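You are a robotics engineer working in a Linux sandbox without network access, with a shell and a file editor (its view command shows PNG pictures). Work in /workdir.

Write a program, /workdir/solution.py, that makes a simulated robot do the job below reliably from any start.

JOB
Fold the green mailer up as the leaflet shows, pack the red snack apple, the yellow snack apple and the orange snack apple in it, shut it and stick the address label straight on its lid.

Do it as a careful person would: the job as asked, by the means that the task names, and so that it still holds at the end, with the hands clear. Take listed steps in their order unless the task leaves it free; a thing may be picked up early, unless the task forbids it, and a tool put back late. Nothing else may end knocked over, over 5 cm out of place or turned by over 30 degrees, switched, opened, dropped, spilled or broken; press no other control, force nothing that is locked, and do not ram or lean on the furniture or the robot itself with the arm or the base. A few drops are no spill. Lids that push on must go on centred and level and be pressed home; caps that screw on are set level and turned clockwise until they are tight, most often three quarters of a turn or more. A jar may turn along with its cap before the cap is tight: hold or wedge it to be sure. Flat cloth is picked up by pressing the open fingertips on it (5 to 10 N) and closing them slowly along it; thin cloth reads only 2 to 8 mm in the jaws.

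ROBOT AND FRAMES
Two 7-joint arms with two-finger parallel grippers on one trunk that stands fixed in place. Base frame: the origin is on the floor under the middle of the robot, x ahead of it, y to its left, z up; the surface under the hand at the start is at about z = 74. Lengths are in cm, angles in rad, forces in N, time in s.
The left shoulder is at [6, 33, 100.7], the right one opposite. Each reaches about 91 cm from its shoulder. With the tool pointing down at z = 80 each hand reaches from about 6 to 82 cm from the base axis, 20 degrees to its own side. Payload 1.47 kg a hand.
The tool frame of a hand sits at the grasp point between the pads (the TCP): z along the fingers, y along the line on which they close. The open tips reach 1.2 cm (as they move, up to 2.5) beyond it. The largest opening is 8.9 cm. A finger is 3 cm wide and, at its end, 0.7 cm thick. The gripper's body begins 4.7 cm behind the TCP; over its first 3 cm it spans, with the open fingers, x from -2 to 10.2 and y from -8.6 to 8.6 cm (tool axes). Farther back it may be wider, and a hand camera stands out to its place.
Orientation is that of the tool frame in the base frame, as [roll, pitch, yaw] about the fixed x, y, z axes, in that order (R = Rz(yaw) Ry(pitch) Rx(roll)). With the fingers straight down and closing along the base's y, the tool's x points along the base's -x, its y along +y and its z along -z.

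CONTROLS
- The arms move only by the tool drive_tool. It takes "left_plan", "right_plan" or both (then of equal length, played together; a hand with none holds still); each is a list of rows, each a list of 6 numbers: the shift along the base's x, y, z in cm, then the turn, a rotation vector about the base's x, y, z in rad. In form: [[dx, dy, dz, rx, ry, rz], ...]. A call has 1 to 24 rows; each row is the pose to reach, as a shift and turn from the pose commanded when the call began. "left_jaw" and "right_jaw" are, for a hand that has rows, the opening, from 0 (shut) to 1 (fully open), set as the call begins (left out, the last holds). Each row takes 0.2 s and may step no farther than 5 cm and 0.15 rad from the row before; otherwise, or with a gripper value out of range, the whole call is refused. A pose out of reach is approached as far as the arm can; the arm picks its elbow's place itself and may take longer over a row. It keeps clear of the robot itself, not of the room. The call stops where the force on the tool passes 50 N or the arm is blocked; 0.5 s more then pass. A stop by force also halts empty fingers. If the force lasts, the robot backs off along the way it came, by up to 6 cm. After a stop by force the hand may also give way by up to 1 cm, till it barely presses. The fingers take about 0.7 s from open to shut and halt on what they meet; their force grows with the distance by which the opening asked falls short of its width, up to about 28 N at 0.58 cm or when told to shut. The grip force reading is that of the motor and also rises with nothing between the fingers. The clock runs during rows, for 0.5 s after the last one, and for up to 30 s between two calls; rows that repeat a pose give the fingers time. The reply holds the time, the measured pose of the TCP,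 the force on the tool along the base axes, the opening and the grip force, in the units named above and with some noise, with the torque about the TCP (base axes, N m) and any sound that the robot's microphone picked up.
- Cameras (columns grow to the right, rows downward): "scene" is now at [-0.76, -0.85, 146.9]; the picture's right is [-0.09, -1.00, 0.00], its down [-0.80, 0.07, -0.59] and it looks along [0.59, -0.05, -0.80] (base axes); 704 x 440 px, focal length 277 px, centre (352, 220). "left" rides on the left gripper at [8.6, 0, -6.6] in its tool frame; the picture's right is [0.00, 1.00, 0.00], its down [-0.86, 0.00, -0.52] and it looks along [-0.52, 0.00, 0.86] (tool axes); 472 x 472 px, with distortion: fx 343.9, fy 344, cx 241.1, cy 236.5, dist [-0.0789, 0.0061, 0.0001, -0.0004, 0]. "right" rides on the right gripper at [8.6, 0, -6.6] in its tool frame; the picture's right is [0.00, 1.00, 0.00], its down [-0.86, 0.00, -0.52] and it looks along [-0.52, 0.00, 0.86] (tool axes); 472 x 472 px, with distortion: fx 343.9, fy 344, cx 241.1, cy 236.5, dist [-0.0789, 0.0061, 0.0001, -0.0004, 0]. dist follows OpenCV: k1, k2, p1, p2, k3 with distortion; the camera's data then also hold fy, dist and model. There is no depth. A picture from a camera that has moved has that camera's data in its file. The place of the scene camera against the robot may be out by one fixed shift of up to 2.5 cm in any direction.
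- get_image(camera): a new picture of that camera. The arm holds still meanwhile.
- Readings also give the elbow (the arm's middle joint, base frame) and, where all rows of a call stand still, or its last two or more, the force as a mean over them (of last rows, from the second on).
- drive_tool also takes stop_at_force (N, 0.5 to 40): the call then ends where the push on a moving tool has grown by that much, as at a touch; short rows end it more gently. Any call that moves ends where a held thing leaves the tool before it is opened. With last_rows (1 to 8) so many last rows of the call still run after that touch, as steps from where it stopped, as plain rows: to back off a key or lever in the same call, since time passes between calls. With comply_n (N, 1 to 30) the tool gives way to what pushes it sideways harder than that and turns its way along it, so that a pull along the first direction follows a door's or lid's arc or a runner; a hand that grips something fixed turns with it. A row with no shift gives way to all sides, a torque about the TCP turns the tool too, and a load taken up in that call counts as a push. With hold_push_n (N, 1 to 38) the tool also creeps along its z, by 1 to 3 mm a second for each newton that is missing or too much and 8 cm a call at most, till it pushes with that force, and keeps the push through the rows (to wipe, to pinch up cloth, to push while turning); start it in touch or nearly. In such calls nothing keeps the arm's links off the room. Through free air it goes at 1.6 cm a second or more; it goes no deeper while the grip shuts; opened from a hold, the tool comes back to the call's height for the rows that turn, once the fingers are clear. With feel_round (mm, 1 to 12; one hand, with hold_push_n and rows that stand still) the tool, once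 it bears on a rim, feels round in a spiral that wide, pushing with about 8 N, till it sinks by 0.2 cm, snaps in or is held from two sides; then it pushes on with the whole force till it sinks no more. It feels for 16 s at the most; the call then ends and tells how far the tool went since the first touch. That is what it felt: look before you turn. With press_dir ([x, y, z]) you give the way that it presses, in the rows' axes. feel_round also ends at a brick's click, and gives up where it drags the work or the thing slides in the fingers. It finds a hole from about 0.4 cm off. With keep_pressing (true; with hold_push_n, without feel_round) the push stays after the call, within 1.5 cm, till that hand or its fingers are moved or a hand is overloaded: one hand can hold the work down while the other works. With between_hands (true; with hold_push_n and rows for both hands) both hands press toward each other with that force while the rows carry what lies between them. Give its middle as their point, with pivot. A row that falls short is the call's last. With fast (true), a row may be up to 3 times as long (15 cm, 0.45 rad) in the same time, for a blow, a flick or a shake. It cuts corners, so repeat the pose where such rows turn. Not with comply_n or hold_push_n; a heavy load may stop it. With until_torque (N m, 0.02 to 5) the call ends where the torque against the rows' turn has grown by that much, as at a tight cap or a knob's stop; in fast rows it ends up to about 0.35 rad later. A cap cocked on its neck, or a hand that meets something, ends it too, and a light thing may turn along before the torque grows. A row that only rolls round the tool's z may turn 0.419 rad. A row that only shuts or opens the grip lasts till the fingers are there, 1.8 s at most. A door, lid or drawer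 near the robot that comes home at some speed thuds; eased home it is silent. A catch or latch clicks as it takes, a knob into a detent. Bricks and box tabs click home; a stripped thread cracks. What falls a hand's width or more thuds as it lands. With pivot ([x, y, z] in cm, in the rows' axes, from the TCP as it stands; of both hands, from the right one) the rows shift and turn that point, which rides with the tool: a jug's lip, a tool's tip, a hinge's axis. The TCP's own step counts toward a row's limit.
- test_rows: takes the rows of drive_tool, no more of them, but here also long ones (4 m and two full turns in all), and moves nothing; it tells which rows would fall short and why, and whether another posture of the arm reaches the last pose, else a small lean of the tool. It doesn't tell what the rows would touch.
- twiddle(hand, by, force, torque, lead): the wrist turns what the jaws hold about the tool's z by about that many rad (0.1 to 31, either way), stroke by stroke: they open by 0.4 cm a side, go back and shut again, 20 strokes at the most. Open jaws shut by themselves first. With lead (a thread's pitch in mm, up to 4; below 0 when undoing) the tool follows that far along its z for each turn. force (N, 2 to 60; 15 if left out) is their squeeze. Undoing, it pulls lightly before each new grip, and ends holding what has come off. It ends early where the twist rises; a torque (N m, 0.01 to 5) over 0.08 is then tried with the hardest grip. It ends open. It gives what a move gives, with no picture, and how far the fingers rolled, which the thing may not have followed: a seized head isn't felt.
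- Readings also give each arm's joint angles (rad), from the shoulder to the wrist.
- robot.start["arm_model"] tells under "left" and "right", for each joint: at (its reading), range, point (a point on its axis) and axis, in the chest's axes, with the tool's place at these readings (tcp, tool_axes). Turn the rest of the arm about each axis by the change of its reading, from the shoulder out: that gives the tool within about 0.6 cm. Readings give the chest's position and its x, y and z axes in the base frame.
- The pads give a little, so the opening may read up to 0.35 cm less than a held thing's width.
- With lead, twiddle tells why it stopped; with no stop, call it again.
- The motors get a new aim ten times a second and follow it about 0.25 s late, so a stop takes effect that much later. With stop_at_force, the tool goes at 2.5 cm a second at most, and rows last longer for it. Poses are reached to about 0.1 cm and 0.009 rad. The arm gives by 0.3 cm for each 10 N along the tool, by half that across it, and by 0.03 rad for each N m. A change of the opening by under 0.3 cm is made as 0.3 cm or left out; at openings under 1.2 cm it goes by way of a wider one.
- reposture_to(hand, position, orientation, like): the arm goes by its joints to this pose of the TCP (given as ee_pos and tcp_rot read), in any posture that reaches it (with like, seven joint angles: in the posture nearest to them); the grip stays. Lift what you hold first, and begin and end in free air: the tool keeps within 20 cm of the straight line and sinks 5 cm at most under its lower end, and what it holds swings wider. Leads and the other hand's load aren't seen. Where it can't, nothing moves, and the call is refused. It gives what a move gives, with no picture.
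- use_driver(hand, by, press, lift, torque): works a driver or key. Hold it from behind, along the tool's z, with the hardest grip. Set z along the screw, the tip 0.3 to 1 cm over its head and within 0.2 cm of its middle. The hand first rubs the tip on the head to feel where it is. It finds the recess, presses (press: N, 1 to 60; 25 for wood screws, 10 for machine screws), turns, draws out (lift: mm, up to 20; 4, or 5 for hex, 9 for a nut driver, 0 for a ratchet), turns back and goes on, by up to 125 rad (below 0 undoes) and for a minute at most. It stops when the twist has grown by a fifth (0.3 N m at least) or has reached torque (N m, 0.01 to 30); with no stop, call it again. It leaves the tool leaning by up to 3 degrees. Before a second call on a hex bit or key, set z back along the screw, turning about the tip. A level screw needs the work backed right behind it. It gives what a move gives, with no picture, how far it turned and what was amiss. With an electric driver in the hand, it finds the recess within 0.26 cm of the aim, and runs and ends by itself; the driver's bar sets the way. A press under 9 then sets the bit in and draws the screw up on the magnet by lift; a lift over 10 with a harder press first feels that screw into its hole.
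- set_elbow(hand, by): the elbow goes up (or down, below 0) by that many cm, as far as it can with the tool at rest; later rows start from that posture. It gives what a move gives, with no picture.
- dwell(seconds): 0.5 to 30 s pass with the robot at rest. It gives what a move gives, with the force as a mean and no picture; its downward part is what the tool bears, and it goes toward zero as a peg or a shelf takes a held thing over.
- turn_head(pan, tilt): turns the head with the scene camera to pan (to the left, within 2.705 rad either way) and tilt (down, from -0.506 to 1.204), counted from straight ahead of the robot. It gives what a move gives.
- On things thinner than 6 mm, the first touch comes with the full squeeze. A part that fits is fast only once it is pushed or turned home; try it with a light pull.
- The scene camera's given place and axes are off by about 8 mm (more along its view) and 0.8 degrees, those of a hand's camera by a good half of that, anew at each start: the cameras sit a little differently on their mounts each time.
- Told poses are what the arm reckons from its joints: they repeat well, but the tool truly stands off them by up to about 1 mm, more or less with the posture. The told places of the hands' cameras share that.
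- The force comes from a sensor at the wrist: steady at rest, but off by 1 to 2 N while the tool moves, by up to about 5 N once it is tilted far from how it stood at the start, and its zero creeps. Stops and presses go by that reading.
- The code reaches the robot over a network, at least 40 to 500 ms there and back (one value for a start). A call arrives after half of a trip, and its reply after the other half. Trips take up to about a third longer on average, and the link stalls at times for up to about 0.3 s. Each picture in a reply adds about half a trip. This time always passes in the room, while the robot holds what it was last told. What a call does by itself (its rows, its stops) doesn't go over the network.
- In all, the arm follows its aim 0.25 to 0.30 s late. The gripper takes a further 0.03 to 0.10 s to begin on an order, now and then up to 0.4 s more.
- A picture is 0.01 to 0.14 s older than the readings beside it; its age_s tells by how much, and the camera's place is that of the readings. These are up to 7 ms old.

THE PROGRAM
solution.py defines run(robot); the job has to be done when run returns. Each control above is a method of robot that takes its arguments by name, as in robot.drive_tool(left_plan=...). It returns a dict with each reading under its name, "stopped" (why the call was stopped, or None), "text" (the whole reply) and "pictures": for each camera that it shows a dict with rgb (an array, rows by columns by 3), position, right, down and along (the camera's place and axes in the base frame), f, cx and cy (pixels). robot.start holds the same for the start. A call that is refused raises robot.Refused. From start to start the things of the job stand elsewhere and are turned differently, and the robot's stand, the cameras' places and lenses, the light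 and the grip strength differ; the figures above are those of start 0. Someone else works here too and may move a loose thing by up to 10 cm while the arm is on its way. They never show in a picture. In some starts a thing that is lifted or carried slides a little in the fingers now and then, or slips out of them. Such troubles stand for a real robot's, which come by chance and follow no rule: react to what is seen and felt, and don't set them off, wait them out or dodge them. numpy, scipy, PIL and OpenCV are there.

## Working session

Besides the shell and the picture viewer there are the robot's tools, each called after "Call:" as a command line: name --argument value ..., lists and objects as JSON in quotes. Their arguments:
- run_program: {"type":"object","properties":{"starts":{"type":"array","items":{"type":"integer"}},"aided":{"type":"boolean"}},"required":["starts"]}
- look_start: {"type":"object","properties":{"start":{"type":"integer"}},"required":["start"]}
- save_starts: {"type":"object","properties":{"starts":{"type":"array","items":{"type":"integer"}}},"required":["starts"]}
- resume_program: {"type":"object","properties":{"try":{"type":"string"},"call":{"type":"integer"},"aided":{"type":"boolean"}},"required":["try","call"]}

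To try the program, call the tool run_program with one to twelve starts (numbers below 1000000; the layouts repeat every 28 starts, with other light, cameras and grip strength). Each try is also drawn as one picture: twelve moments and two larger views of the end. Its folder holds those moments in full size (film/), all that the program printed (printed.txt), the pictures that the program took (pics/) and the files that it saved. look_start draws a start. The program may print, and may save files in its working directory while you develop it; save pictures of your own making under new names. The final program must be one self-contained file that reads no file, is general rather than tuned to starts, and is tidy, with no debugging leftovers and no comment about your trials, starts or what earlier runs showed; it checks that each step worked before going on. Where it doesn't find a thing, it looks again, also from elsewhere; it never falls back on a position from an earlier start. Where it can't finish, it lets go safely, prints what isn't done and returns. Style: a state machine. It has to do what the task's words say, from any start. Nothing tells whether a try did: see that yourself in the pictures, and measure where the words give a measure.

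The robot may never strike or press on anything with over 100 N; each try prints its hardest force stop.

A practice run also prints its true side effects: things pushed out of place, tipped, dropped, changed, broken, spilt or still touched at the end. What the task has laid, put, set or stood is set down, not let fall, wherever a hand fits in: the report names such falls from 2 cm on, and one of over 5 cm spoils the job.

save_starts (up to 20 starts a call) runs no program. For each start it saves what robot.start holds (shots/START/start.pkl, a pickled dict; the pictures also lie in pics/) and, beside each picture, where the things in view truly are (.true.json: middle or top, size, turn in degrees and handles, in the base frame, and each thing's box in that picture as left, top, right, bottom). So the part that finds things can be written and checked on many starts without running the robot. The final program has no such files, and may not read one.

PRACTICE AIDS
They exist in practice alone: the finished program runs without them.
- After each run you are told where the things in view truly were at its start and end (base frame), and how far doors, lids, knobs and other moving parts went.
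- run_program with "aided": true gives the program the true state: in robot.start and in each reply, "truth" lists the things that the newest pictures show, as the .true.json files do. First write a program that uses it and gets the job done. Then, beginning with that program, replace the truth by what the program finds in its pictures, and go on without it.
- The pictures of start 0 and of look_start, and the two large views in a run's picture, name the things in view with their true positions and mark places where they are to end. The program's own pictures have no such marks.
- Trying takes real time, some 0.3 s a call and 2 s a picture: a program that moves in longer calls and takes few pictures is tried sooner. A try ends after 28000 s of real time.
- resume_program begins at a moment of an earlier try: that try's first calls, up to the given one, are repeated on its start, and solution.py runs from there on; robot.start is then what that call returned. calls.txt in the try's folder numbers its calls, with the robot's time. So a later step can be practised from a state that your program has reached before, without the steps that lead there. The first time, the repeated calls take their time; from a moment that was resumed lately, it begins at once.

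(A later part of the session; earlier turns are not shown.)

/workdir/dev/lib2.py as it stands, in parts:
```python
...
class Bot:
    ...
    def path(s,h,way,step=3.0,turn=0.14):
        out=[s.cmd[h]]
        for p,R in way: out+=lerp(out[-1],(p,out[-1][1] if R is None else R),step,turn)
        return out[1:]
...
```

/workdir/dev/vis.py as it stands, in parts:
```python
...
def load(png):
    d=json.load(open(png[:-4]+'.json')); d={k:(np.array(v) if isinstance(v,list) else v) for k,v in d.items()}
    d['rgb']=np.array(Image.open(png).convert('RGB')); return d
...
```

View /workdir/runs/044_start7/film.png

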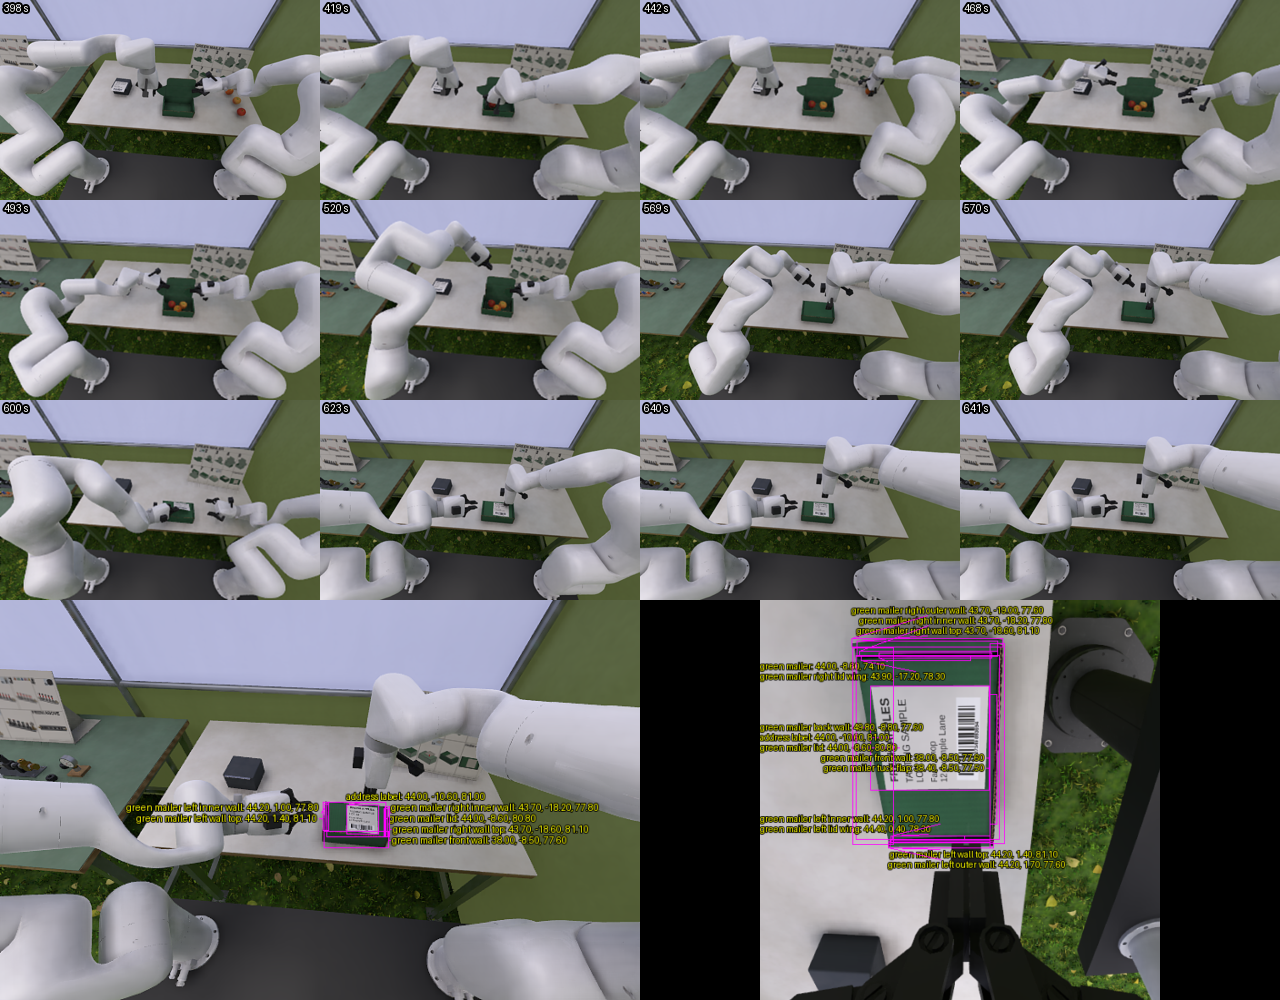

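```bash
cd /workdir; cat dev/ops.py; echo -----; cat dev/ops2.py | head -40; echo -----; sed -n '/^def run/,$p' runs/020_start7/solution.py;  echo -----; sed -n '/^def run/,$p' runs/023_start7/solution.py | head -32; echo ----; sed -n '/^def run/,$p' runs/031_start7/solution.py | head -30; sed -n '/^def corner/,/^def front_grip/p' dev/ops3.py
```

```text
def cage(b,F,G):
    def P(F,s,x,z,y=13.3): return F.pose((s*x,y,z),-UP,s*X)
    side={'left':-1,'right':1}
    b.rows({h:b.route(h,P(F,s,15,10,14)) for h,s in side.items()},{h:0 for h in HANDS})
    b.rows({h:b.path(h,[P(F,s,15,1,14),P(F,s,15,0.1,14)]) for h,s in side.items()})
    b.rows({h:b.path(h,[P(F,s,13.3,0.0)],0.6) for h,s in side.items()}); b.say('in',F,*HANDS)
    b.rows({h:b.path(h,[P(F,s,11.3,0.0,13.1)],0.15) for h,s in side.items()},stop_at_force=4); b.say('seat',F,*HANDS); b.angles('seat',('left',))
    rel={h:(F.inv(b.cmd[h][0]),F.R.T@b.cmd[h][1]) for h in HANDS}
    n=int(max(np.linalg.norm(G.o-F.o)/1.2,abs(G.yaw-F.yaw)/3))+1
    Fs=[Frame(*(F.o+(G.o-F.o)*t)[:2],F.yaw+(G.yaw-F.yaw)*t) for t in np.arange(1,n+1)/n]
    b.rows({h:[(f.p(rel[h][0]),f.R@rel[h][1]) for f in Fs] for h in HANDS}); b.say('moved',G,*HANDS); b.angles('moved',('left','right'))
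    b.rows({h:b.path(h,[P(G,s,13.6,0.2,13.6),P(G,s,14,8,13.6)]) for h,s in side.items()})
def corner(F,point,z,x):
    R=aim(z,x); return F.pose(np.asarray(point,float)+1.3*np.sign(R[2,0])*R[:,0]*min(1,abs(R[2,0])*10),z,x)
def hold(b,h,F,point,z,x,depth=0.75):
    b.go(h,[corner(F,A(*point,1.0),z,x)])
    b.go(h,[corner(F,A(*point,0.3-depth),z,x)],step=0.4)
def back_wall(b,F,edge):
    L=lambda y,z:F.pose((-7,y,z),-UP,-Y)
    def T(th,gap,x=6.0,r=21.5):
        roll=min(th,100); tilt=np.interp(th,(6,30,80,120),(25,0,0,-30)); lean=np.interp(th,(25,85),(0,25))
        d=A(0,cos(roll),sin(roll)); n=A(0,-sin(roll),cos(roll))
        z=(-X*cos(lean)-d*sin(lean))*cos(tilt)-n*sin(tilt)
        return F.pose(A(x,5.9,0.15)+r*A(0,cos(th),sin(th))-0.15*n,z,d,gap,-n)
    b.rows({'left':b.route('left',L(-13.3,4)),'right':b.route('right',T(6,OPEN,x=13),[F.p((22,22,14))])},{'left':0,'right':OPEN})
    lever=edge+12.0
    b.go('left',[L(-13.3,0.6)]); b.go('left',[L(-13.3,0.3-lever*sin(15.5))],step=0.3)
    b.angles('seesaw',('right',))
    b.go('right',[T(6,OPEN)])
    b.go('left',[L(-13.3,1.5)],step=0.5)
    z=(0.15,0.6,-0.79)
    b.travel('left',corner(F,(-8,-3,3),z,-Y),[L(-13.3,4)[0]])
    hold(b,'left',F,(-8,-3),z,-Y,0.85); b.say('held',F,*HANDS); b.angles('held',('right',)); print(b.q('left'))
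    b.go('right',[T(t,OPEN) for t in range(10,41,5)])
    b.go('right',[T(t,5) for t in range(45,134,4)],gap=5); b.say('133',F,*HANDS); print(b.q('right'))
    b.angles('133',('right','scene'))
    b.go('right',[T(t,5) for t in range(128,62,-5)]+[T(63,5,x=12,r=27)])
def front_wall(b,F):
    g=4.5; z=A(0,sin(35),-cos(35))
    def Q(th,s=1.5):
        d=A(0,-cos(th),sin(th)); n=A(0,-sin(th),-cos(th))
        e=A(5,-5.9,0.15)+6.9*d+0.15*n
        return F.pose(e-s*(A(0,-cos(55),sin(55)) if th<55 else d),z,X,g,-Y)
    P=lambda y,zz:F.pose((5,y,zz),z,X,g,-Y)
    zl=(0,-0.2,-1)
    b.go('left',[corner(F,(-8,-3,2),(0.15,0.6,-0.79),-Y)])
    b.rows({'left':b.route('left',corner(F,(-7,1,2),zl,-Y)),'right':b.route('right',P(-15,8),[F.p((24,5,22))])},{'right':g})
    hold(b,'left',F,(-7,1),zl,-Y)
    b.go('right',[P(-15,-1.2),Q(0)],step=2); b.say('under',F,*HANDS)
    b.go('right',[Q(t) for t in range(5,126,5)]); b.say('125',F,*HANDS)
    b.angles('125',('right',))
    b.go('right',[Q(t) for t in range(115,54,-10)]+[Q(55,-6)])
def run(robot):
    b=Bot(robot)
    F=Frame(48.4,3.6,-105)
    cage(b,F,Frame(39.5,2,-90))
    F=b.frame(('left',),'caged')
    back_wall(b,F,32.5-F.o[0])
    F=b.frame(('scene',),'back')
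    front_wall(b,F)
    F=b.frame(('scene','right'),'front')
-----
SIDE={'left':-1,'right':1}
OTHER={'left':'right','right':'left'}
def corner(F,point,z,x):
    R=aim(z,x); return F.pose(np.asarray(point,float)+1.45*np.sign(R[2,0])*R[:,0]*min(1,abs(R[2,0])*10),z,x)
def ramp(F,c,x=3.2,tilt=18):
    z=A(-0.25,sin(tilt),-cos(tilt)); return F.pose(A(x,*c)-1.5*aim(z,Y)[:,0],z,Y)
def arc(th,r=5.4): return -5.9-r*cos(th)-0.15*sin(th),0.15+r*sin(th)-0.15*cos(th)
def moved(F,pose,d): return pose[0]+F.d(d),pose[1]
def pinch(F,k,t=80,x=None,v=4.4):
    x=x or (5 if k>0 else 6.5)
    d=A(0,-cos(t),sin(t)); p,R=F.pose(A(k*x,-5.9,0.15)+v*d,-d,k*X); return p,R
def ear(F,k,s,t,psi,out=0.0,back=0.0):
    d=A(0,s*cos(t),sin(t)); n=A(0,-s*sin(t),cos(t)); tilt=65 if s>0 else 50
    e=k*X*cos(psi)+n*sin(psi); m=k*X*sin(psi)-n*cos(psi)
    z=A(-k*sin(tilt),0,-cos(tilt)); R=aim(z,UP+0.5*n*(s<0)); r=np.interp(psi,(0,90),(2.8,3.6))
    h=1.5*abs(R[:,0]@m)+0.7*abs(R[:,1]@m)
    return F.pose(A(k*10,s*5.9,0.15)+4.2*d+r*e+(0.15+h+out)*m-back*unit(z),z,R[:,0])
def under(F,k,x,z,y=-3.5,tilt=50): return F.pose((k*x,y,z),(-k*sin(tilt),0,-cos(tilt)),Y)
RAISE=[(23.6,1.0),(21.5,2.5),(18.5,4.5),(15,6),(12,6.3),(10.0,6.0)]
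def tipped(F,pose,deg):
    o=F.p((0,5.9,0)); R=rot(F.d(X),-deg); return o+R@(pose[0]-o),R@pose[1]
def wrap(F,k,x,z,g,phi=3,y=-1.0): return F.pose((k*x,y,z),(-k*sin(phi),0,-cos(phi)),-Y,g,-k*X)
def alpha(F,k,lift=0.0,out=0.0,lean=12):
    R=rot(X,lean)@rot(Y,-k*5)@aim(-UP,k*X); return F.pose((k*10.2,2.65-out,6.45+lift),R[:,2],R[:,0],OPEN,Y)
def shove(F,k,y,x=8.0): 
    z=A(-k*0.85,-0.25,-0.5); return F.pose(A(k*x,y,5.3)+1.5*aim(z,Y)[:,0],z,Y)
def hold(b,h,F,point,z,x,force=13):
    b.go(h,[corner(F,A(*point,0.8),z,x)])
    b.go(h,[corner(F,A(*point,0.1),z,x)],step=0.25)
    for _ in range(3):
        miss=force-b.force(h)[2]; print('   press',b.force(h))
        if abs(miss)<4: break
        b.shift(h,-UP*np.clip(miss/35,-0.3,0.3))
def push_ears(b,h,F):
    k=SIDE[h]
    for s,ts,end in ((-1,(80,80,80),125),(1,(53,70,62),105)):
        E=lambda p,*a:ear(F,k,s,np.interp(p,(0,45,100),ts),p,*a)
        b.travel(h,moved(F,E(0,0.8,4.5),(0,0,4)),gap=0)
        b.go(h,[E(0,0.8,4.5),E(0,0.8)]+[E(p) for p in np.linspace(0,end,13)]); b.say('ear',F,*HANDS); b.angles('',(h,))
        b.go(h,[E(90),E(70,0,8)])
-----
def run(robot):
    b=Bot(robot)
    F=Frame(48.4,3.6,-105)
    cage(b,F,Frame(39.5,2,-90))
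    F=b.frame(('left',),'caged')
    back_wall(b,F,32.5-F.o[0])
    F=b.frame(('scene',),'back')
    front_wall(b,F)
    F=b.frame(('scene','right'),'front')
-----
def run(robot):
    b=Bot(robot)
    F=Frame(39.7,2.5,-92)
    b.go('left',[corner(F,(-8,-3,2),(0.15,0.6,-0.79),-Y)])
    zl=(0.45,0.05,-1)
    b.rows({'left':b.route('left',corner(F,(1.5,3.5,3),zl,-X)),'right':b.route('right',F.pose((16,0,22),-UP,Y))},{'right':0})
    hold(b,'left',F,(1.5,3.5),zl,-X)
    b.say('held',F,'left'); F=b.frame(('right',),'held')
    b.go('right',[ramp(F,(-13.5,10)),ramp(F,(-13.5,-3)),ramp(F,(-12.55,-3))])
    b.go('right',[ramp(F,c) for c in [(-11.4,0.6),(-10,3)]+[arc(t) for t in range(55,124,6)]+[arc(123)]*3],step=0.7); b.say('123',F,*HANDS); d=b.angles('',('right',))
    if d.get('front',0)<60: return
    b.last=robot.dwell(seconds=10); b.say('123 later',F,'right')
    for t in (110,100,90,80,70,60):
        b.go('right',[ramp(F,arc(t))]*4); b.say(str(t),F,'right')
    b.angles('rest',('right',))
    b.go('right',[moved(F,ramp(F,arc(55)),(0,0,8))])
    b.go('left',[corner(F,(-9,2,14),zl,-X)])
    F=b.frame(('scene',),'front')
    b.travel('right',moved(F,pinch(F,1),(0,-1,8)),gap=6)
    b.go('right',[pinch(F,1)]); b.jaw('right',0); b.say('pinch',F,'right')
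    G=Frame(48,0,-90)
    b.go('right',[pinch(G,1)],step=1.5); b.say('moved',G,'right'); F=b.frame(('right','scene'),'moved')
    push_ears(b,'left',F)
    b.angles('',('scene',))
----
def run(robot):
    b = Bot(Dev(robot)); L, R = b.arms
    box = Frame(48.1, -0.1, -90); F = box
    R.grip(4); R.move(R.aim + F.along(0, -1.5, 8), R.aim + F.along(3, -4, 9))
    h = corner(F, (0.5, 4.3, 0.3), (0.6, 0.0, -1), -X)
    L.travel(h + 10 * UP, gap=0); press(L, h, 16); say('held', F, L)
    def P(th, r=5.4):
        return corner(F, FRONT_HINGE + 3.2 * X + r * ray(th, -1) + 0.15 * ray(th - 90, -1) - 0.7 * Y, (-0.55, 0.02, -1), X)
    R.travel(P(55) + F.along(0, -1, 6), gap=0)
    R.move(*[P(t) for t in range(55, 141, 5)], step=1); say('140', F, L, R)
    for t in (150, 160, 168, 174, 179):
        if R.move(P(t - 4), P(t), step=1, stop_at_force=25): print('stopped')
        say(t, F, L, R)
        if t in (160, 179): truth(b, t, ('right',))
    R.move(*[P(t) for t in range(170, 59, -8)], step=1.5); truth(b, 'rest', ('right',))
    R.move(P(55) + F.along(0, -1, 7)); L.move(h + F.along(-3, 0, 8), h + F.along(-14, 0, 14))
    box = true_frame(b, 'free', ('right', 'scene'), box)
    g = front_grip(box, 80, 7); R.travel(g + box.along(0, -1, 9), gap=6); R.move(g); R.grip(0)
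    F = box.side(-1); d, n = ray(80, -1), ray(170, -1)
    def E(x, gap, v=3.0, out=0.4):
        return F.tip(FRONT_HINGE + x * X + v * d - (0.15 + out) * n, -d * cos(8) - X * sin(8), X, gap, -Y)
    L.travel(low(F, 19, -10, 12), gap=0)
    L.move(*[low(F, *p) for p in ((17, -10.2, 5), (13.6, -10, 2.6), (13.5, -7, 2.8), (13, -5.2, 3), (12, -3.6, 3.4), (10.5, -2.3, 3.8))], step=1.5)
    truth(b, 'ear a', ('left',))
    L.move(low(F, 14, -2, 5), low(F, 18, -2, 10)); truth(b, 'ear a rest', ('left',))
    L.travel(E(17, 4.0, 10), gap=4.0); L.move(E(16, 4.0)); L.move(E(5.8, 4.0), step=1); say('swept', F, L, R); truth(b, 'swept', ('left',))
    for gp in (3, 2, 1.3): L.move(E(5.8, gp), gap=gp)
    L.move(E(5.8, 0.6, out=0), gap=0); say('flat', F, L, R); truth(b, 'flat', ('left',))
    L.move(E(5.8, 4), gap=4); L.move(E(16, 4), E(17, 4, 10)); truth(b, 'ear rest', ('left', 'scene'))
def corner(F, point, fingers, camera):
    g = F.tip(point, fingers, camera)
    return g + 1.45 * np.sign(g.R[2, 0]) * g.R[:, 0] * min(1, abs(g.R[2, 0]) * 10)
def press(arm, pose, force=13):
    arm.move(pose + 0.5 * UP); arm.move(pose + -0.2 * UP, step=0.25)
    for _ in range(3):
        miss = force - arm.force[2]
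        if abs(miss) < 4: break
        arm.move(arm.aim + -UP * np.clip(miss / 35, -0.3, 0.3))
def ear_pose(F, end, wall, ear, radius=3.8, off=0.0):
    d, n = ray(wall, end), ray(wall + 90, end)
    along, outward = X * cos(ear) + n * sin(ear), X * sin(ear) - n * cos(ear)
    late = np.interp(ear, (40, 130), (0, 1))
    rise = np.interp(ear, (0, 45), (3.2, 3.8)) if end > 0 else 2.0
    fingers = vec(-sin(53), 0.0 if end > 0 else -0.15 * late, -cos(53))
    R = axes(fingers, -Y)
    half = 1.5 * abs(R[:, 0] @ outward) + 0.7 * abs(R[:, 1] @ outward)
    return F.tip(vec(10, 5.9 * end, 0.15) + rise * d + radius * along + (0.15 + half + off) * outward, fingers, -Y)
def hold_lid(b, arm, box, angle):
    F = box.side(arm.side); g = lid_grip(F, angle)
    arm.travel(g.back(8) + 3 * UP, gap=7)
    arm.move(g.back(6), g); arm.grip(0); say('lid', F, arm)
def upright(b, arm, box, a0, a1=92):
    F = box.side(arm.side); lid = lambda a: np.interp(a, (52, 92), (0, 8))
    arm.move(*[lid_grip(F, a, lid(a)) + -0.1 * UP for a in np.linspace(a0, a1, 7)[1:]], step=1.5); say('upright', F, arm)
def flat_ears(b, arm, box, back, look=True):
    F = box.side(arm.side)
    arm.travel(low(F, 19, -13, 12), gap=0)
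    arm.move(low(F, 17, -13, 6), low(F, 13, -12.8, 2.2), low(F, 13.2, -9, 2.2))
    arm.move(*[ear_pose(F, -1, 90, e) for e in range(0, 166, 15)], step=1.2); say('front 165', F, *b.arms); truth(b, '', (arm.name,))
    arm.move(ear_pose(F, -1, 90, 178), ear_pose(F, -1, 90, 180, off=-0.6), step=0.4, stop_at_force=5); say('front flat', F, *b.arms); truth(b, '', (arm.name,))
    arm.move(*[ear_pose(F, -1, 90, e) for e in (165, 140, 115, 90, 70)], low(F, 19, -1, 6)); truth(b, 'rest', (arm.name,))
    arm.move(low(F, 19.5, 11.5, 4.5), low(F, 13.6, 11.2, 1.4))
    arm.move(*[ear_pose(F, 1, back, e) for e in range(0, 166, 15)], step=1.2); say('back 165', F, *b.arms); truth(b, '', (arm.name,))
    arm.move(ear_pose(F, 1, back, 178), ear_pose(F, 1, back, 180, off=-0.3), step=0.4, stop_at_force=5); say('back flat', F, *b.arms); truth(b, '', (arm.name,))
    arm.move(*[ear_pose(F, 1, back, e) for e in (165, 140, 115, 90, 70)], low(F, 20, 3, 7)); truth(b, 'rest', (arm.name,))
def raise_flap(b, arm, box):
    F = box.side(arm.side); o = b.other(arm); g = o.aim
    arm.move(low(F, 27, 0, 7))
    o.move(g + 4.5 * UP, step=1.5); truth(b, 'lifted', (arm.name,))
    arm.move(low(F, 26.5, 0, 1.0), low(F, 23.6, 0, 1.0))
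    o.move(g, step=1.5); truth(b, 'on', (arm.name,))
    way = [low(F, x, -1.0, z) for r, a in ((12.9, 15), (12.8, 27), (12.4, 38), (11, 50), (9, 62), (7, 74), (6, 83), (6, 88.5)) for x, z in [polar(r, a)]]
    arm.move(*way[:4], step=1.2); arm.move(*way[4:], step=1.2, stop_at_force=15); say('up', F, *b.arms); truth(b, 'up', (arm.name, 'scene'))
def wrap(b, arm, box):
    F = box.side(arm.side); g = 6.5
    arm.travel(straddle(F, 18, 17, g), gap=g); truth(b, 'before', (arm.name, 'scene'))
    arm.move(straddle(F, 16, 10.5, g), straddle(F, 12, 9.8, g))
    arm.move(*[straddle(F, x, z, g) for x, z in ((9.2, 9.4), (7.2, 8.2), (6.1, 6.4), (6, 5.3))], step=1.0, stop_at_force=15)
    say('over', F, *b.arms); truth(b, 'over', (arm.name, 'scene'))
    for g, z in ((5.5, 4.6), (4.7, 3.8), (3.9, 3.5), (3.1, 3.4), (2.3, 3.4), (1.6, 3.4)):
        arm.move(straddle(F, 10.5 - g + 0.4, z, g), gap=g, step=0.5); say(f'g{g}', F, arm)
        if g in (4.7, 2.3): truth(b, '', (arm.name,))
    arm.move(straddle(F, 10, 3.4, 0), gap=0); say('shut', F, *b.arms); truth(b, 'shut', (arm.name, 'scene'))
    arm.grip(4); arm.move(arm.aim + 10 * UP); truth(b, 'left alone', (arm.name, 'scene'))
def upright(b, arm, box, a0):
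    F = box.side(arm.side); lid = lambda a: np.interp(a, (52, 89), (0, 8))
    arm.move(*[lid_grip(F, a, lid(a)) + -0.1 * UP for a in np.linspace(a0, 89, 7)[1:]], step=1.5)
    for _ in range(4):
        miss = 11 - arm.force[2]
        if abs(miss) < 2.5: break
        arm.move(arm.aim + -UP * np.clip(miss / 40, -0.25, 0.25))
    hinge = F.point(*(BACK_HINGE + 6.88 * ray(89)))
    arm.move(arm.aim.turned(hinge, rot(box.along(1, 0, 0), -6)), turn=0.04); say('upright', F, arm)
def nudge(b, arm, box):
    F = box.side(arm.side)
    arm.move(low(F, 19, -10, 7), low(F, 7, -10, 5.5)); arm.move(low(F, 7, -7.65, 5.5), step=1); truth(b, 'nudged', (arm.name,))
    arm.move(low(F, 7, -10, 5.5), low(F, 20, -9, 7)); truth(b, 'after nudge', (arm.name,))
def raise_flap(b, arm, box):
    F = box.side(arm.side); o = b.other(arm); g = o.aim
    arm.move(low(F, 27, 0, 7))
    o.move(g + 4.0 * UP, step=1.5)
    arm.move(low(F, 26.5, 0, 1.0), low(F, 23.6, 0, 1.0))
    o.move(g, step=1.5)
    upright(b, o, box, 52); truth(b, 'upright', (arm.name, 'scene'))
    way = [low(F, x, -1.0, z) for r, a in ((12.9, 15), (12.8, 27), (12.4, 38), (12, 50), (12, 62), (12, 74), (12, 83), (12, 88.5)) for x, z in [polar(r, a)]]
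    arm.move(*way, step=1.2); say('up', F, *b.arms); truth(b, 'up', (arm.name,))
def curl(b, arm, box):
    F = box.side(arm.side)
    way = [low(F, x, -1.0, z) for x, z in ((10.0, 12.2), (8.3, 11.6), (6.5, 9.9), (5.7, 7.9), (5.7, 6.3))]
    for w in way:
        arm.move(w, step=1.2); say('curl', F, *b.arms)
        if max(norm(a.force) for a in b.arms) > 18: break
    truth(b, 'curl', (arm.name, 'scene'))
    arm.move(low(F, 6.5, -1.5, 11), low(F, 11, -1.5, 15), low(F, 18, -1.5, 17))
```

```bash
cd /workdir; cut -c1-220 runs/020_start7/printed.txt | head -24; cut -c1-220 runs/023_start7/printed.txt | head -14;  cut -c1-220 runs/031_start7/printed.txt | head -14; grep -n "def tool_R\|def Rz\|def press\|def touch\|def tipp\|def pose\|def tip" -A7 dev/lib2.py | head -80
```

```text
in t=11.7 l: tip=[-13.29  13.32   0.03] F=[0.1 0.3 0. ] g=0.0 r: tip=[13.34 13.26  0.06] F=[-0.1  0.2  0.1] g=0.0
seat t=14.1 l: tip=[-12.75  13.17   0.03] F=[-0.4 -0.  -0.1] g=0.0 r: tip=[12.73 13.29  0.06] F=[0.7 0.3 0. ] g=0.0
ANG seat M=(48.5, 3.3, 74.1, -104.0, 0)
moved t=16.9 l: tip=[-12.78  13.2    0.01] F=[-1.7  0.  -0.2] g=0.0 r: tip=[12.74 13.14  0.06] F=[ 1.1 -0.   0.6] g=0.0
ANG moved M=(39.6, 1.8, 74.2, -90.0, 0)
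ANG caged M=(40.1, 2.7, 74.2, -90.0, 0)
ANG seesaw M=(39.8, 2.7, 76.1, -90.0, 13) front=-3.7
held t=39.0 l: tip=[-8.12 -1.84  1.18] F=[-5.5 -6.8 22.8] g=0.0 r: tip=[ 4.15 26.79  6.19] F=[ 0.5  0.5 -0.6] g=8.88
ANG held M=(40.0, 2.8, 74.1, -90.0, 0) front=1.2 lid=4.0 back=5.6
[ 0.48  0.07  0.16  2.69 -2.35  0.36 -0.15]
133 t=46.9 l: tip=[-7.98 -1.8   1.19] F=[-2.8 -7.8 18.8] g=0.0 r: tip=[ 7.38 -9.98 16.2 ] F=[-0.5  8.4 13.5] g=5.25
[ 0.21 -0.05  0.03  2.54  1.11  1.34 -2.69]
ANG 133 M=(39.7, 2.5, 74.1, -91.0, 0) tuck flap=14.1 front=1.2 back=121.7 lid=11.0
ANG back M=(39.7, 2.5, 74.1, -92.0, 0) front=1.2 back=58.0 tuck flap=1.4
Traceback (most recent call last):
  File "solution.py", line 194, in run
    front_wall(b,F)
    ~~~~~~~~~~^^^^^
  File "solution.py", line 183, in front_wall
    b.go('right',[P(-15,-1.2),Q(0)],step=2); b.say('under',F,*HANDS)
held t=60.7 l: tip=[2.63 3.38 0.87] F=[-2.8 -3.4 15.3] g=0.0
ANG held M=(39.7, 2.5, 74.1, -92.0, 0) back=57.5 front=1.2
123 t=71.7 l: tip=[2.68 3.88 0.9 ] F=[-0.2  4.5 12.1] g=0.0 r: tip=[ 3.13 -4.7   4.27] F=[ 0.5 -3.9  0.8] g=0.0
ANG  M=(40.2, 2.5, 74.1, -92.0, 0) back=55.8 front=117.6
123 later t=82.8 r: tip=[ 3.12 -4.69  4.27] F=[ 0.2 -3.5  0.5] g=0.0
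110 t=84.3 r: tip=[ 3.04 -5.66  4.88] F=[ 0.4 -1.5  1.3] g=0.0
100 t=85.9 r: tip=[ 3.07 -6.53  5.09] F=[-0.3 -1.1  0.6] g=0.0
90 t=87.5 r: tip=[ 3.05 -7.41  5.08] F=[-0.2 -1.5  0.6] g=0.0
80 t=89.1 r: tip=[ 3.02 -8.39  5.08] F=[-0.1 -0.6  0.3] g=0.0
70 t=90.7 r: tip=[ 3.12 -9.22  4.78] F=[-0.5  0.1  0.1] g=0.0
60 t=92.3 r: tip=[  3.1  -10.14   4.35] F=[-0.3 -0.1  0. ] g=0.0
held t=124.6 l: tip=[1.77 4.4  1.06] F=[-1.8 -4.7 12.9] g=0.0
140 t=131.8 l: tip=[1.81 4.48 1.04] F=[ 0.2 -2.3 11.4] g=0.0 r: tip=[ 1.93 -2.62  4.59] F=[-1.5 -2.9  4.6] g=0.0
150 t=133.1 l: tip=[1.8  4.5  1.04] F=[-0.3 -1.9 11.5] g=0.0 r: tip=[ 1.92 -2.13  4.07] F=[ 1.2 -6.1 10.6] g=0.0
160 t=134.3 l: tip=[1.78 4.55 1.05] F=[ 0.4 -1.  10.6] g=0.0 r: tip=[ 1.94 -1.73  3.58] F=[ 2.4 -8.5 17.4] g=0.0
ANG 160 (48.4, -0.2, 74.1, -90.0, 0) LfrontE=-36 RfrontE=-36 back=52 front=150
168 t=135.8 l: tip=[1.78 4.55 1.04] F=[ 0.2 -1.1 11.1] g=0.0 r: tip=[ 1.92 -1.29  2.75] F=[ 1.  -4.7 13.5] g=0.0
174 t=137.0 l: tip=[1.78 4.55 1.05] F=[ 0.4 -0.6 10.5] g=0.0 r: tip=[ 1.94 -1.26  2.56] F=[ 3.5 -9.  23.1] g=0.0
179 t=138.2 l: tip=[1.78 4.55 1.05] F=[ 0.4 -0.3 10.1] g=0.0 r: tip=[ 1.92 -1.22  2.52] F=[  5.3 -12.3  31.1] g=0.0
ANG 179 (48.4, -0.2, 74.1, -90.0, 0) LfrontE=-79 RfrontE=-79 back=52 front=162
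ANG rest (48.4, -0.2, 74.1, -90.0, 0) LfrontE=-41 RfrontE=-41 back=52 front=93
ANG free (48.3, -0.1, 74.1, -90.0, 0) LfrontE=-41 RfrontE=-41 back=52 front=93 tuck flap=1
ANG ear a (48.2, -0.1, 74.2, -90.0, 0) LfrontE=-41 RfrontE=-39 back=52 front=80
ANG ear a rest (48.2, -0.1, 74.2, -90.0, 0) LfrontE=-41 RfrontE=-39 front=80
swept t=170.1 l: tip=[ 7.52 -5.21  2.9 ] F=[25.2 -5.8  0.3] g=4.11 r: tip=[-8.52 -6.21  4.44] F=[-24.5   4.3   5.6] g=0.33
16:def tip_len(gap):
17-    s=(gap/2-0.9)/5.5
18-    return 5.5*math.sqrt(1-s*s)-2.99
19-def turn_between(R0,R1): return Rot.from_matrix(R1@R0.T).as_rotvec()
20-class Frame:
21-    def __init__(s,x,y,yaw,z=74.0):
22-        s.o=A(x,y,z); s.yaw=yaw; s.R=rot(UP,yaw)
23-    def p(s,v): return s.o+s.R@np.asarray(v,float)
--
26:    def pose(s,point,z,x,gap=0.0,pad=None):
27-        R=aim(z,x); p=np.asarray(point,float)-R[:,2]*tip_len(gap)
28-        if pad is not None: p=p-R[:,1]*np.sign(R[:,1]@pad)*gap/2
29-        return s.p(p),s.R@R
30-class Kin:
31-    def __init__(s,model,chest):
32-        s.at=A(*model['at']); s.lim=np.array(model['range']); s.pt=np.array(model['point'])+chest
33-        s.ax=np.array([unit(a) for a in model['axis']]); s.p0=A(*model['tcp'])+chest; s.R0=np.array(model['tool_axes']).T
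--
74:    def tip(s,h): p,R=s.meas(h); return p+R[:,2]*tip_len(s.gap(h))
75-    def sync(s,h): s.cmd[h]=s.meas(h)
76-    def rows(s,plans,gaps=None,**opt):
77-        n=max(len(v) for v in plans.values())
78-        plans={h:list(v)+[v[-1]]*(n-len(v)) for h,v in plans.items()}
79-        for i in range(0,n,24):
80-            kw=dict(opt)
81-            for h,v in plans.items():
```

```bash
cd /workdir; cat dev/vis.py dev/top.py dev/summ.py; ls shots/0 shots/0/pics; python3 dev/summ.py 2>/dev/null | head -40
```

```text
import numpy as np, cv2, json, pickle
from PIL import Image
def load(png):
    d=json.load(open(png[:-4]+'.json')); d={k:(np.array(v) if isinstance(v,list) else v) for k,v in d.items()}
    d['rgb']=np.array(Image.open(png).convert('RGB')); return d
def project(c,P):
    Q=(np.asarray(P,float)-c['position'])@np.column_stack([c['right'],c['down'],c['along']])
    z=np.maximum(Q[...,2],1e-3); x=Q[...,0]/z; y=Q[...,1]/z
    if 'dist' in c:
        k1,k2,p1,p2,k3=c['dist']; r=np.minimum(x*x+y*y,2.5); g=1+r*(k1+r*(k2+r*k3))
        x,y=x*g+2*p1*x*y+p2*(r+2*x*x),y*g+p1*(r+2*y*y)+2*p2*x*y
    return np.stack([c['cx']+c['f']*x,c['cy']+c.get('fy',c['f'])*y],-1)
def rect(c,fn,us,vs):
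    U,V=np.meshgrid(us,vs); uv=project(c,fn(U,V)).astype(np.float32)
    return cv2.remap(c['rgb'],uv[...,0]-0.5,uv[...,1]-0.5,cv2.INTER_LINEAR)
import sys,json; sys.path.insert(0,'dev')
from vis import *
import math
half=[(0,-12.8),(13.1,-12.4),(15.5,-10.9),(15.5,-5.95),(17.9,-5.95),(24.6,-5.25),(24.6,5.25),(17.9,5.95),(15.5,5.95),(15.5,10.9),(13.1,12.4),(9.2,12.8),(15.2,17.7),(15.2,21.5),(9.2,23.6),(8.7,30.6),(0,30.6)]
out=np.array(half+[(-x,y) for x,y in half[::-1]])
ims=[]
S=2
for s in range(28):
    c=load(f'shots/{s}/pics/000_scene.png')
    im=rect(c,lambda U,V:np.stack([V,U,U*0+74],-1),np.arange(90,-90,-1/S),np.arange(120,15,-1/S)).copy()
    px=lambda x,y:(int((90-y)*S),int((120-x)*S))
    T=[]
    for k in ('scene','left','right'): T+=json.load(open(f'shots/{s}/pics/000_{k}.true.json'))['things']
    for t in T:
        if 'centre' not in t: continue
        x,y,_=t['centre']; a=math.radians(t.get('yaw',0)); R=np.array([[math.cos(a),-math.sin(a)],[math.sin(a),math.cos(a)]])
        if t['name']=='green mailer': cv2.polylines(im,[np.array([px(*(R@p+[x,y])) for p in out])],True,(0,255,0),1)
        if t['name']=='snack apple': cv2.circle(im,px(x,y),int(2.7*S),(255,0,0),1)
        if t['name']=='address label': cv2.polylines(im,[np.array([px(*(R@p+[x,y])) for p in np.array([(-6,-2.5),(6,-2.5),(6,9),(-6,9)])])],True,(255,0,255),1)
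    cv2.drawMarker(im,px(50,0),(255,255,0),0,8)
    cv2.putText(im,str(s),(3,14),0,0.5,(255,0,0),2); ims.append(im)
ims+=[ims[0]*0]*2
Image.fromarray(np.vstack([np.hstack(ims[i:i+5]) for i in range(0,30,5)])).save('dev/m.png')
import json,pickle,numpy as np
for s in range(28):
    T={}
    ap=[]
    for c in ('scene','left','right'):
        d=json.load(open(f'shots/{s}/pics/000_{c}.true.json'))
        for t in d['things']:
            if t['name']=='snack apple':
                if t['centre'] not in [a['centre'] for a in ap]: ap.append(t)
            else: T[t['name']]=t
    st=pickle.load(open(f'shots/{s}/start.pkl','rb'))
    m=T.get('green mailer'); l=T.get('address label')
    print(s,'M',m and (m['centre'],m['size'],m['yaw']),'L',l and (l['centre'],l['size'],l['yaw'],l['tilt']))
    print('    A',[(a['centre'],a['size'][:3]) for a in ap], [k for k in T if 'mailer' not in k and 'label' not in k])
    print('    hands',st['left_ee_pos'],st['right_ee_pos'],st['head pan, tilt'],st['chest position'])
shots/0:
pics
start.pkl

shots/0/pics:
000_left.json
000_left.png
000_left.true.json
000_right.json
000_right.png
000_right.true.json
000_scene.json
000_scene.png
000_scene.true.json
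0 M ([45.1, -10.2, 74.1], [20.6, 11.8, 0.3], -107.0) L ([57.5, 27.6, 81.5], [10.0, 10.0, 0.0], -112.0, 0)
    A [([42.8, -41.4, 76.5], [5.2, 5.2, 5.0]), ([51.9, -41.7, 76.6], [5.3, 5.5, 5.2]), ([63.5, -30.9, 76.6], [5.3, 5.6, 5.3])] []
    hands [49.69, 2.61, 102.49] [48.12, -44.08, 98.8] [-0.089, 0.934] [-0.01, -0.01, 100.71]
1 M ([55.0, -10.7, 74.1], [20.6, 11.8, 0.3], -100.0) L ([62.0, 31.3, 81.5], [10.0, 10.0, 0.0], -116.0, 0)
    A [([42.9, -32.6, 76.5], [5.2, 5.2, 5.0]), ([57.2, -40.8, 76.6], [5.3, 5.5, 5.2]), ([78.2, -30.3, 76.6], [5.3, 5.6, 5.3])] []
    hands [39.13, 3.26, 106.9] [49.57, -35.94, 97.8] [-0.023, 0.888] [-0.01, -0.01, 100.7]
2 M ([46.7, 5.4, 74.1], [20.6, 11.8, 0.3], -102.0) L ([55.3, 37.2, 81.5], [10.0, 10.0, 0.0], -70.0, 0)
    A [([56.3, -20.4, 76.5], [5.2, 5.2, 5.0]), ([39.7, -33.9, 76.6], [5.3, 5.5, 5.2]), ([66.0, -25.4, 76.6], [5.3, 5.6, 5.3])] []
    hands [43.9, 14.57, 102.81] [42.34, -18.72, 104.59] [-0.073, 0.923] [0.01, -0.02, 100.7]
3 M ([59.0, -9.3, 74.1], [20.6, 11.8, 0.3], 42.0) L ([47.7, 31.8, 81.5], [10.0, 10.0, 0.0], -108.0, 0)
    A [([55.5, -49.3, 76.5], [5.2, 5.2, 5.0]), ([48.0, -28.7, 76.6], [5.3, 5.5, 5.2]), ([55.7, -41.2, 76.6], [5.3, 5.6, 5.3])] []
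    hands [38.34, 7.98, 107.24] [43.94, -40.93, 108.08] [0.021, 0.92] [0.0, 0.0, 100.69]
4 M ([56.2, -4.4, 74.1], [20.6, 11.8, 0.3], -103.0) L ([54.7, 29.1, 81.5], [10.0, 10.0, 0.0], -95.0, 0)
    A [([45.7, -35.6, 76.5], [5.2, 5.2, 5.0]), ([65.3, -33.3, 76.6], [5.3, 5.5, 5.2]), ([77.6, -27.2, 76.6], [5.3, 5.6, 5.3])] []
    hands [38.58, 6.55, 108.37] [41.9, -33.65, 102.36] [-0.072, 0.85] [0.02, 0.01, 100.7]
5 M ([48.0, 0.6, 74.1], [20.6, 11.8, 0.3], -100.0) L ([64.3, 38.0, 81.5], [10.0, 10.0, 0.0], -124.0, 0)
    A [([61.3, -31.2, 76.5], [5.2, 5.2, 5.0]), ([60.8, -19.5, 76.6], [5.3, 5.5, 5.2]), ([39.1, -28.8, 76.6], [5.3, 5.6, 5.3])] []
    hands [36.58, 13.93, 108.45] [45.2, -22.67, 101.25] [0.024, 0.918] [0.01, 0.01, 100.69]
6 M ([50.9, -4.6, 74.1], [20.6, 11.8, 0.3], -65.0) L ([59.4, 23.1, 81.5], [10.0, 10.0, 0.0], -61.0, 0)
    A [([34.2, -29.7, 76.5], [5.2, 5.2, 5.0]), ([59.2, -39.6, 76.6], [5.3, 5.5, 5.2]), ([64.8, -28.1, 76.6], [5.3, 5.6, 5.3])] []
    hands [38.96, 3.9, 106.13] [42.67, -26.43, 105.19] [-0.045, 0.963] [-0.01, 0.0, 100.7]
7 M ([48.4, 3.6, 74.1], [20.6, 11.8, 0.3], -105.0) L ([60.8, 35.2, 81.5], [10.0, 10.0, 0.0], -94.0, 0)
    A [([48.2, -34.5, 76.5], [5.2, 5.2, 5.0]), ([62.7, -37.9, 76.6], [5.3, 5.5, 5.2]), ([61.9, -20.2, 76.6], [5.3, 5.6, 5.3])] []
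    hands [45.51, 8.5, 102.08] [39.47, -24.05, 106.08] [0.08, 0.906] [0.0, -0.01, 100.7]
8 M ([50.8, 8.8, 74.1], [20.6, 11.8, 0.3], -95.0) L ([67.6, 39.3, 81.5], [10.0, 10.0, 0.0], -124.0, 0)
    A [([42.3, -13.4, 76.6], [5.2, 5.2, 5.0]), ([50.6, -23.7, 76.6], [5.3, 5.5, 5.2]), ([69.3, -23.0, 76.6], [5.3, 5.6, 5.3])] []
    hands [42.75, 17.66, 103.79] [43.26, -16.56, 104.53] [0.087, 0.897] [-0.0, -0.01, 100.71]
9 M ([54.5, 8.8, 74.1], [20.6, 11.8, 0.3], -102.0) L ([60.2, 43.2, 81.5], [10.0, 10.0, 0.0], -122.0, 0)
    A [([47.5, -33.2, 76.5], [5.2, 5.2, 5.0]), ([63.2, -27.5, 76.6], [5.3, 5.5, 5.2]), ([69.9, -16.4, 76.6], [5.3, 5.6, 5.3])] []
    hands [41.78, 19.91, 105.17] [41.14, -21.21, 105.22] [0.169, 0.925] [0.0, 0.0, 100.71]
10 M ([69.5, -5.5, 74.1], [20.6, 11.8, 0.3], 62.0) L ([48.1, 32.6, 81.5], [10.0, 10.0, 0.0], -81.0, 0)
    A [([49.8, -27.0, 76.5], [5.2, 5.2, 5.0]), ([44.2, -12.8, 76.6], [5.3, 5.5, 5.2]), ([61.6, -42.1, 76.6], [5.3, 5.6, 5.3])] []
    hands [44.25, 13.53, 105.54] [47.93, -26.67, 97.81] [-0.045, 0.888] [-0.01, -0.0, 100.7]
11 M ([53.1, -0.6, 74.1], [20.6, 11.8, 0.3], -66.0) L ([57.2, 27.8, 81.5], [10.0, 10.0, 0.0], -81.0, 0)
    A [([65.2, -32.6, 76.5], [5.2, 5.2, 5.0]), ([52.1, -40.2, 76.6], [5.3, 5.5, 5.2]), ([76.0, -28.3, 76.6], [5.3, 5.6, 5.3])] []
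    hands [44.74, 11.8, 103.71] [44.82, -34.9, 102.46] [0.058, 0.703] [0.01, 0.01, 100.7]
12 M ([56.6, -8.4, 74.1], [20.6, 11.8, 0.3], -105.0) L ([65.0, 24.4, 81.5], [10.0, 10.0, 0.0], -65.0, 0)
    A [([46.3, -42.3, 76.5], [5.2, 5.2, 5.0]), ([63.0, -45.3, 76.6], [5.3, 5.5, 5.2]), ([37.6, -35.2, 76.6], [5.3, 5.6, 5.3])] []
    hands [45.6, 7.89, 102.94] [49.65, -38.78, 107.65] [-0.047, 0.946] [-0.0, 0.02, 100.7]
13 M ([51.3, -2.9, 74.1], [20.6, 11.8, 0.3], -68.0) L ([56.7, 40.0, 81.5], [10.0, 10.0, 0.0], -63.0, 0)
```

```bash
cd /workdir; python3 dev/top.py; cat shots/0/pics/000_left.json; python3 -c "
import pickle
s=pickle.load(open('shots/0/start.pkl','rb')); print(s.keys()); print({k:(v if k!='rgb' else v.shape) for k,v in s['pictures']['left'].items()}); print(s['arm_model']['left']['range'])"
```

```text
{"position": [41.0, 2.62, 109.24], "right": [-0.0007, 1.0, 0.0003], "down": [0.8542, 0.0005, 0.52], "along": [0.52, 0.0006, -0.8542], "f": 343.9, "cx": 241.1, "cy": 236.5, "fy": 344.0, "dist": [-0.0789, 0.0061, 0.0001, -0.0004, 0], "model": "radial", "age_s": 0.112}dict_keys(['stopped', 'text', 'time', 'left_ee_pos', 'left_tcp_rot', 'left_wrist_force', 'left_moment', 'left_finger_gap', 'left_gripper_force', 'left_joint angles', 'left_elbow', 'right_ee_pos', 'right_tcp_rot', 'right_wrist_force', 'right_moment', 'right_finger_gap', 'right_gripper_force', 'right_joint angles', 'right_elbow', 'chest position', 'chest axes', 'head pan, tilt', 'pictures', 'arm_model'])
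{'position': array([ 41.  ,   2.62, 109.24]), 'right': array([-7.e-04,  1.e+00,  3.e-04]), 'down': array([8.542e-01, 5.000e-04, 5.200e-01]), 'along': array([ 5.200e-01,  6.000e-04, -8.542e-01]), 'f': 343.9, 'cx': 241.1, 'cy': 236.5, 'fy': 344.0, 'dist': array([-0.0789,  0.0061,  0.0001, -0.0004,  0.    ]), 'model': 'radial', 'age_s': 0.112, 'rgb': (472, 472, 3)}
[[-3.05433, 3.05433], [-2.02458, 2.05949], [-3.05433, 3.05433], [-0.05236, 3.15905], [-3.05433, 3.05433], [-1.65806, 3.10669], [-3.05433, 3.05433]]
```

View /workdir/dev/m.png

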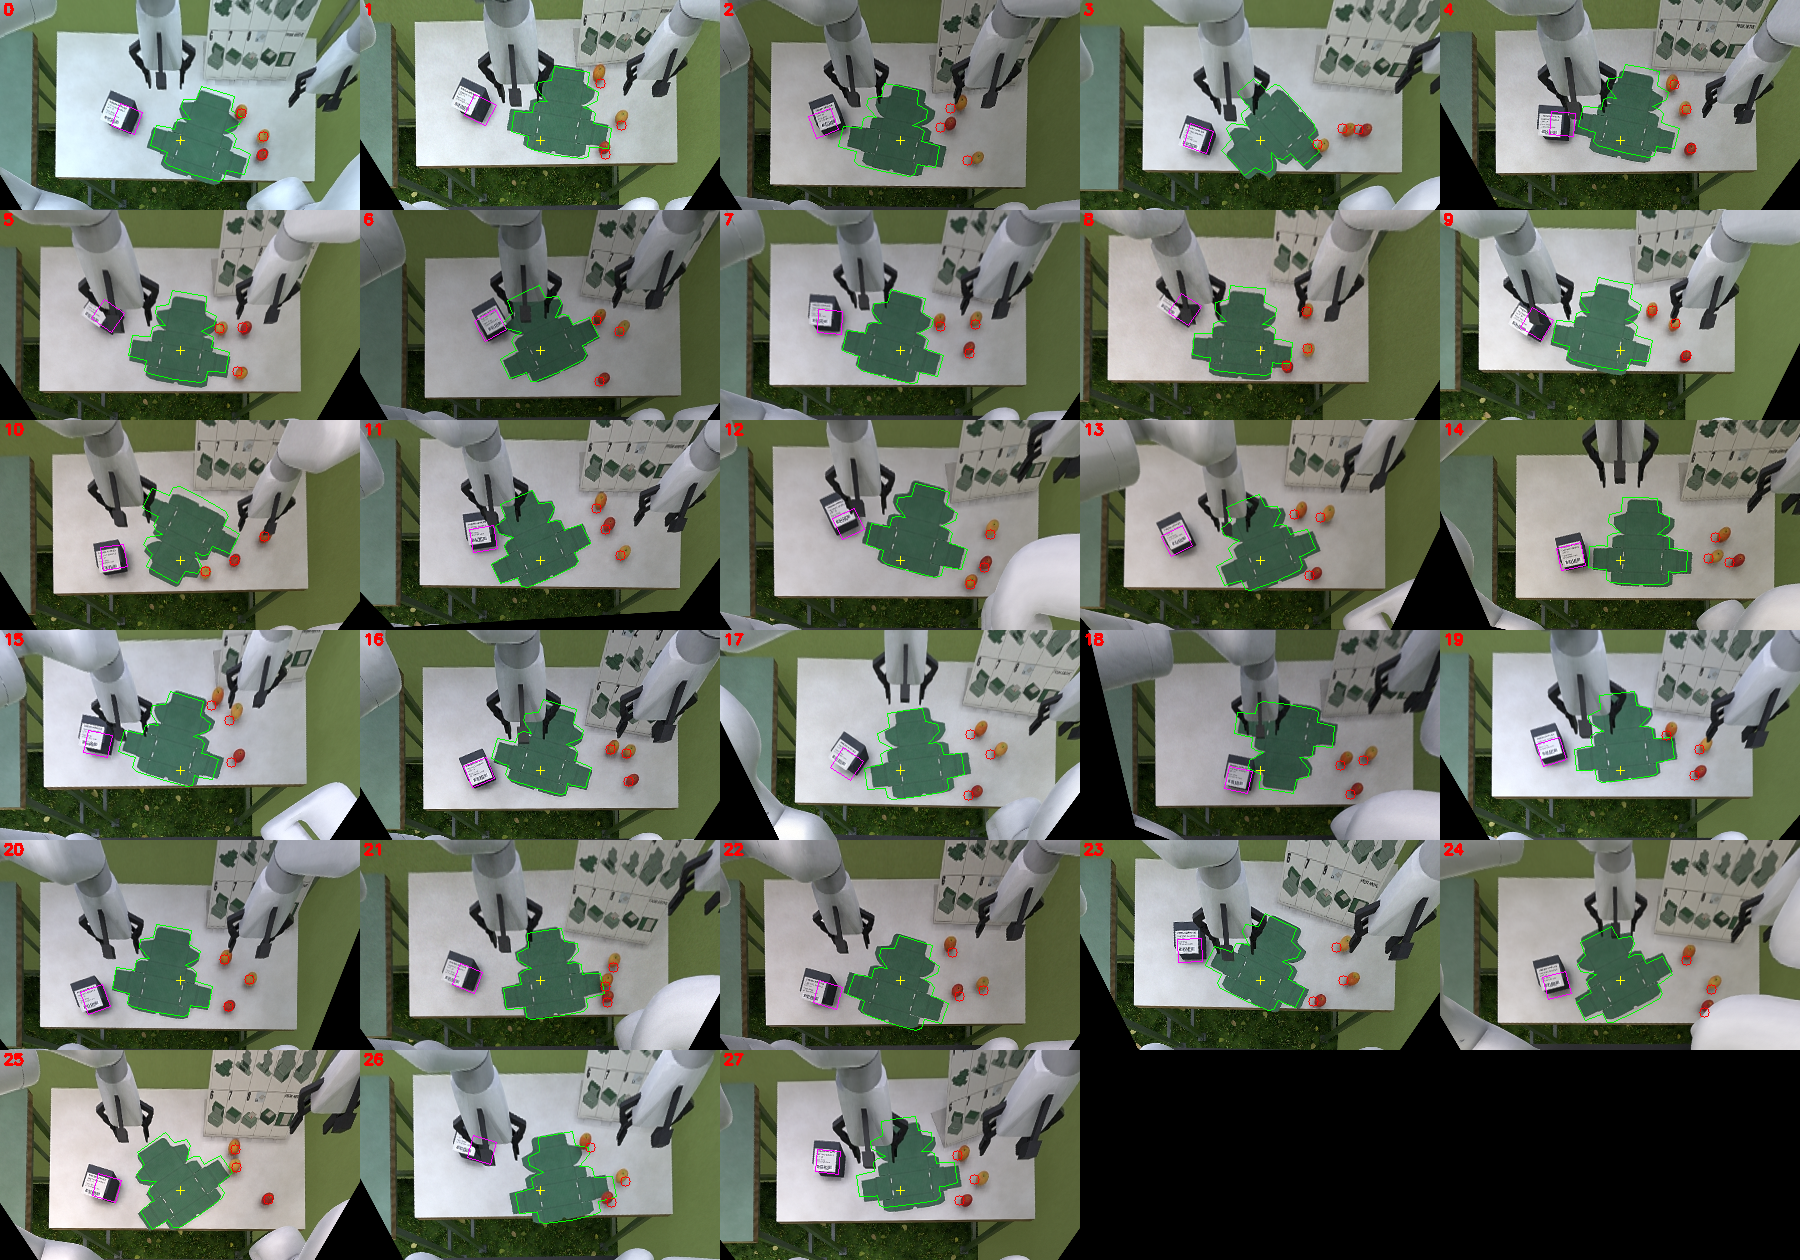

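```bash
cd /workdir
python3 - <<'E'
import sys,json,math; sys.path.insert(0,'dev')
from vis import *
ims=[]
for s in (0,2,6,8,12,18,23,26):
    for k in ('left','right'):
        ims.append(cv2.resize(load(f'shots/{s}/pics/000_{k}.png')['rgb'],(400,400),interpolation=cv2.INTER_AREA))
Image.fromarray(np.vstack([np.hstack(ims[i:i+4]) for i in range(0,16,4)])).save('dev/m.png')
E
```

```text
(no output)
```

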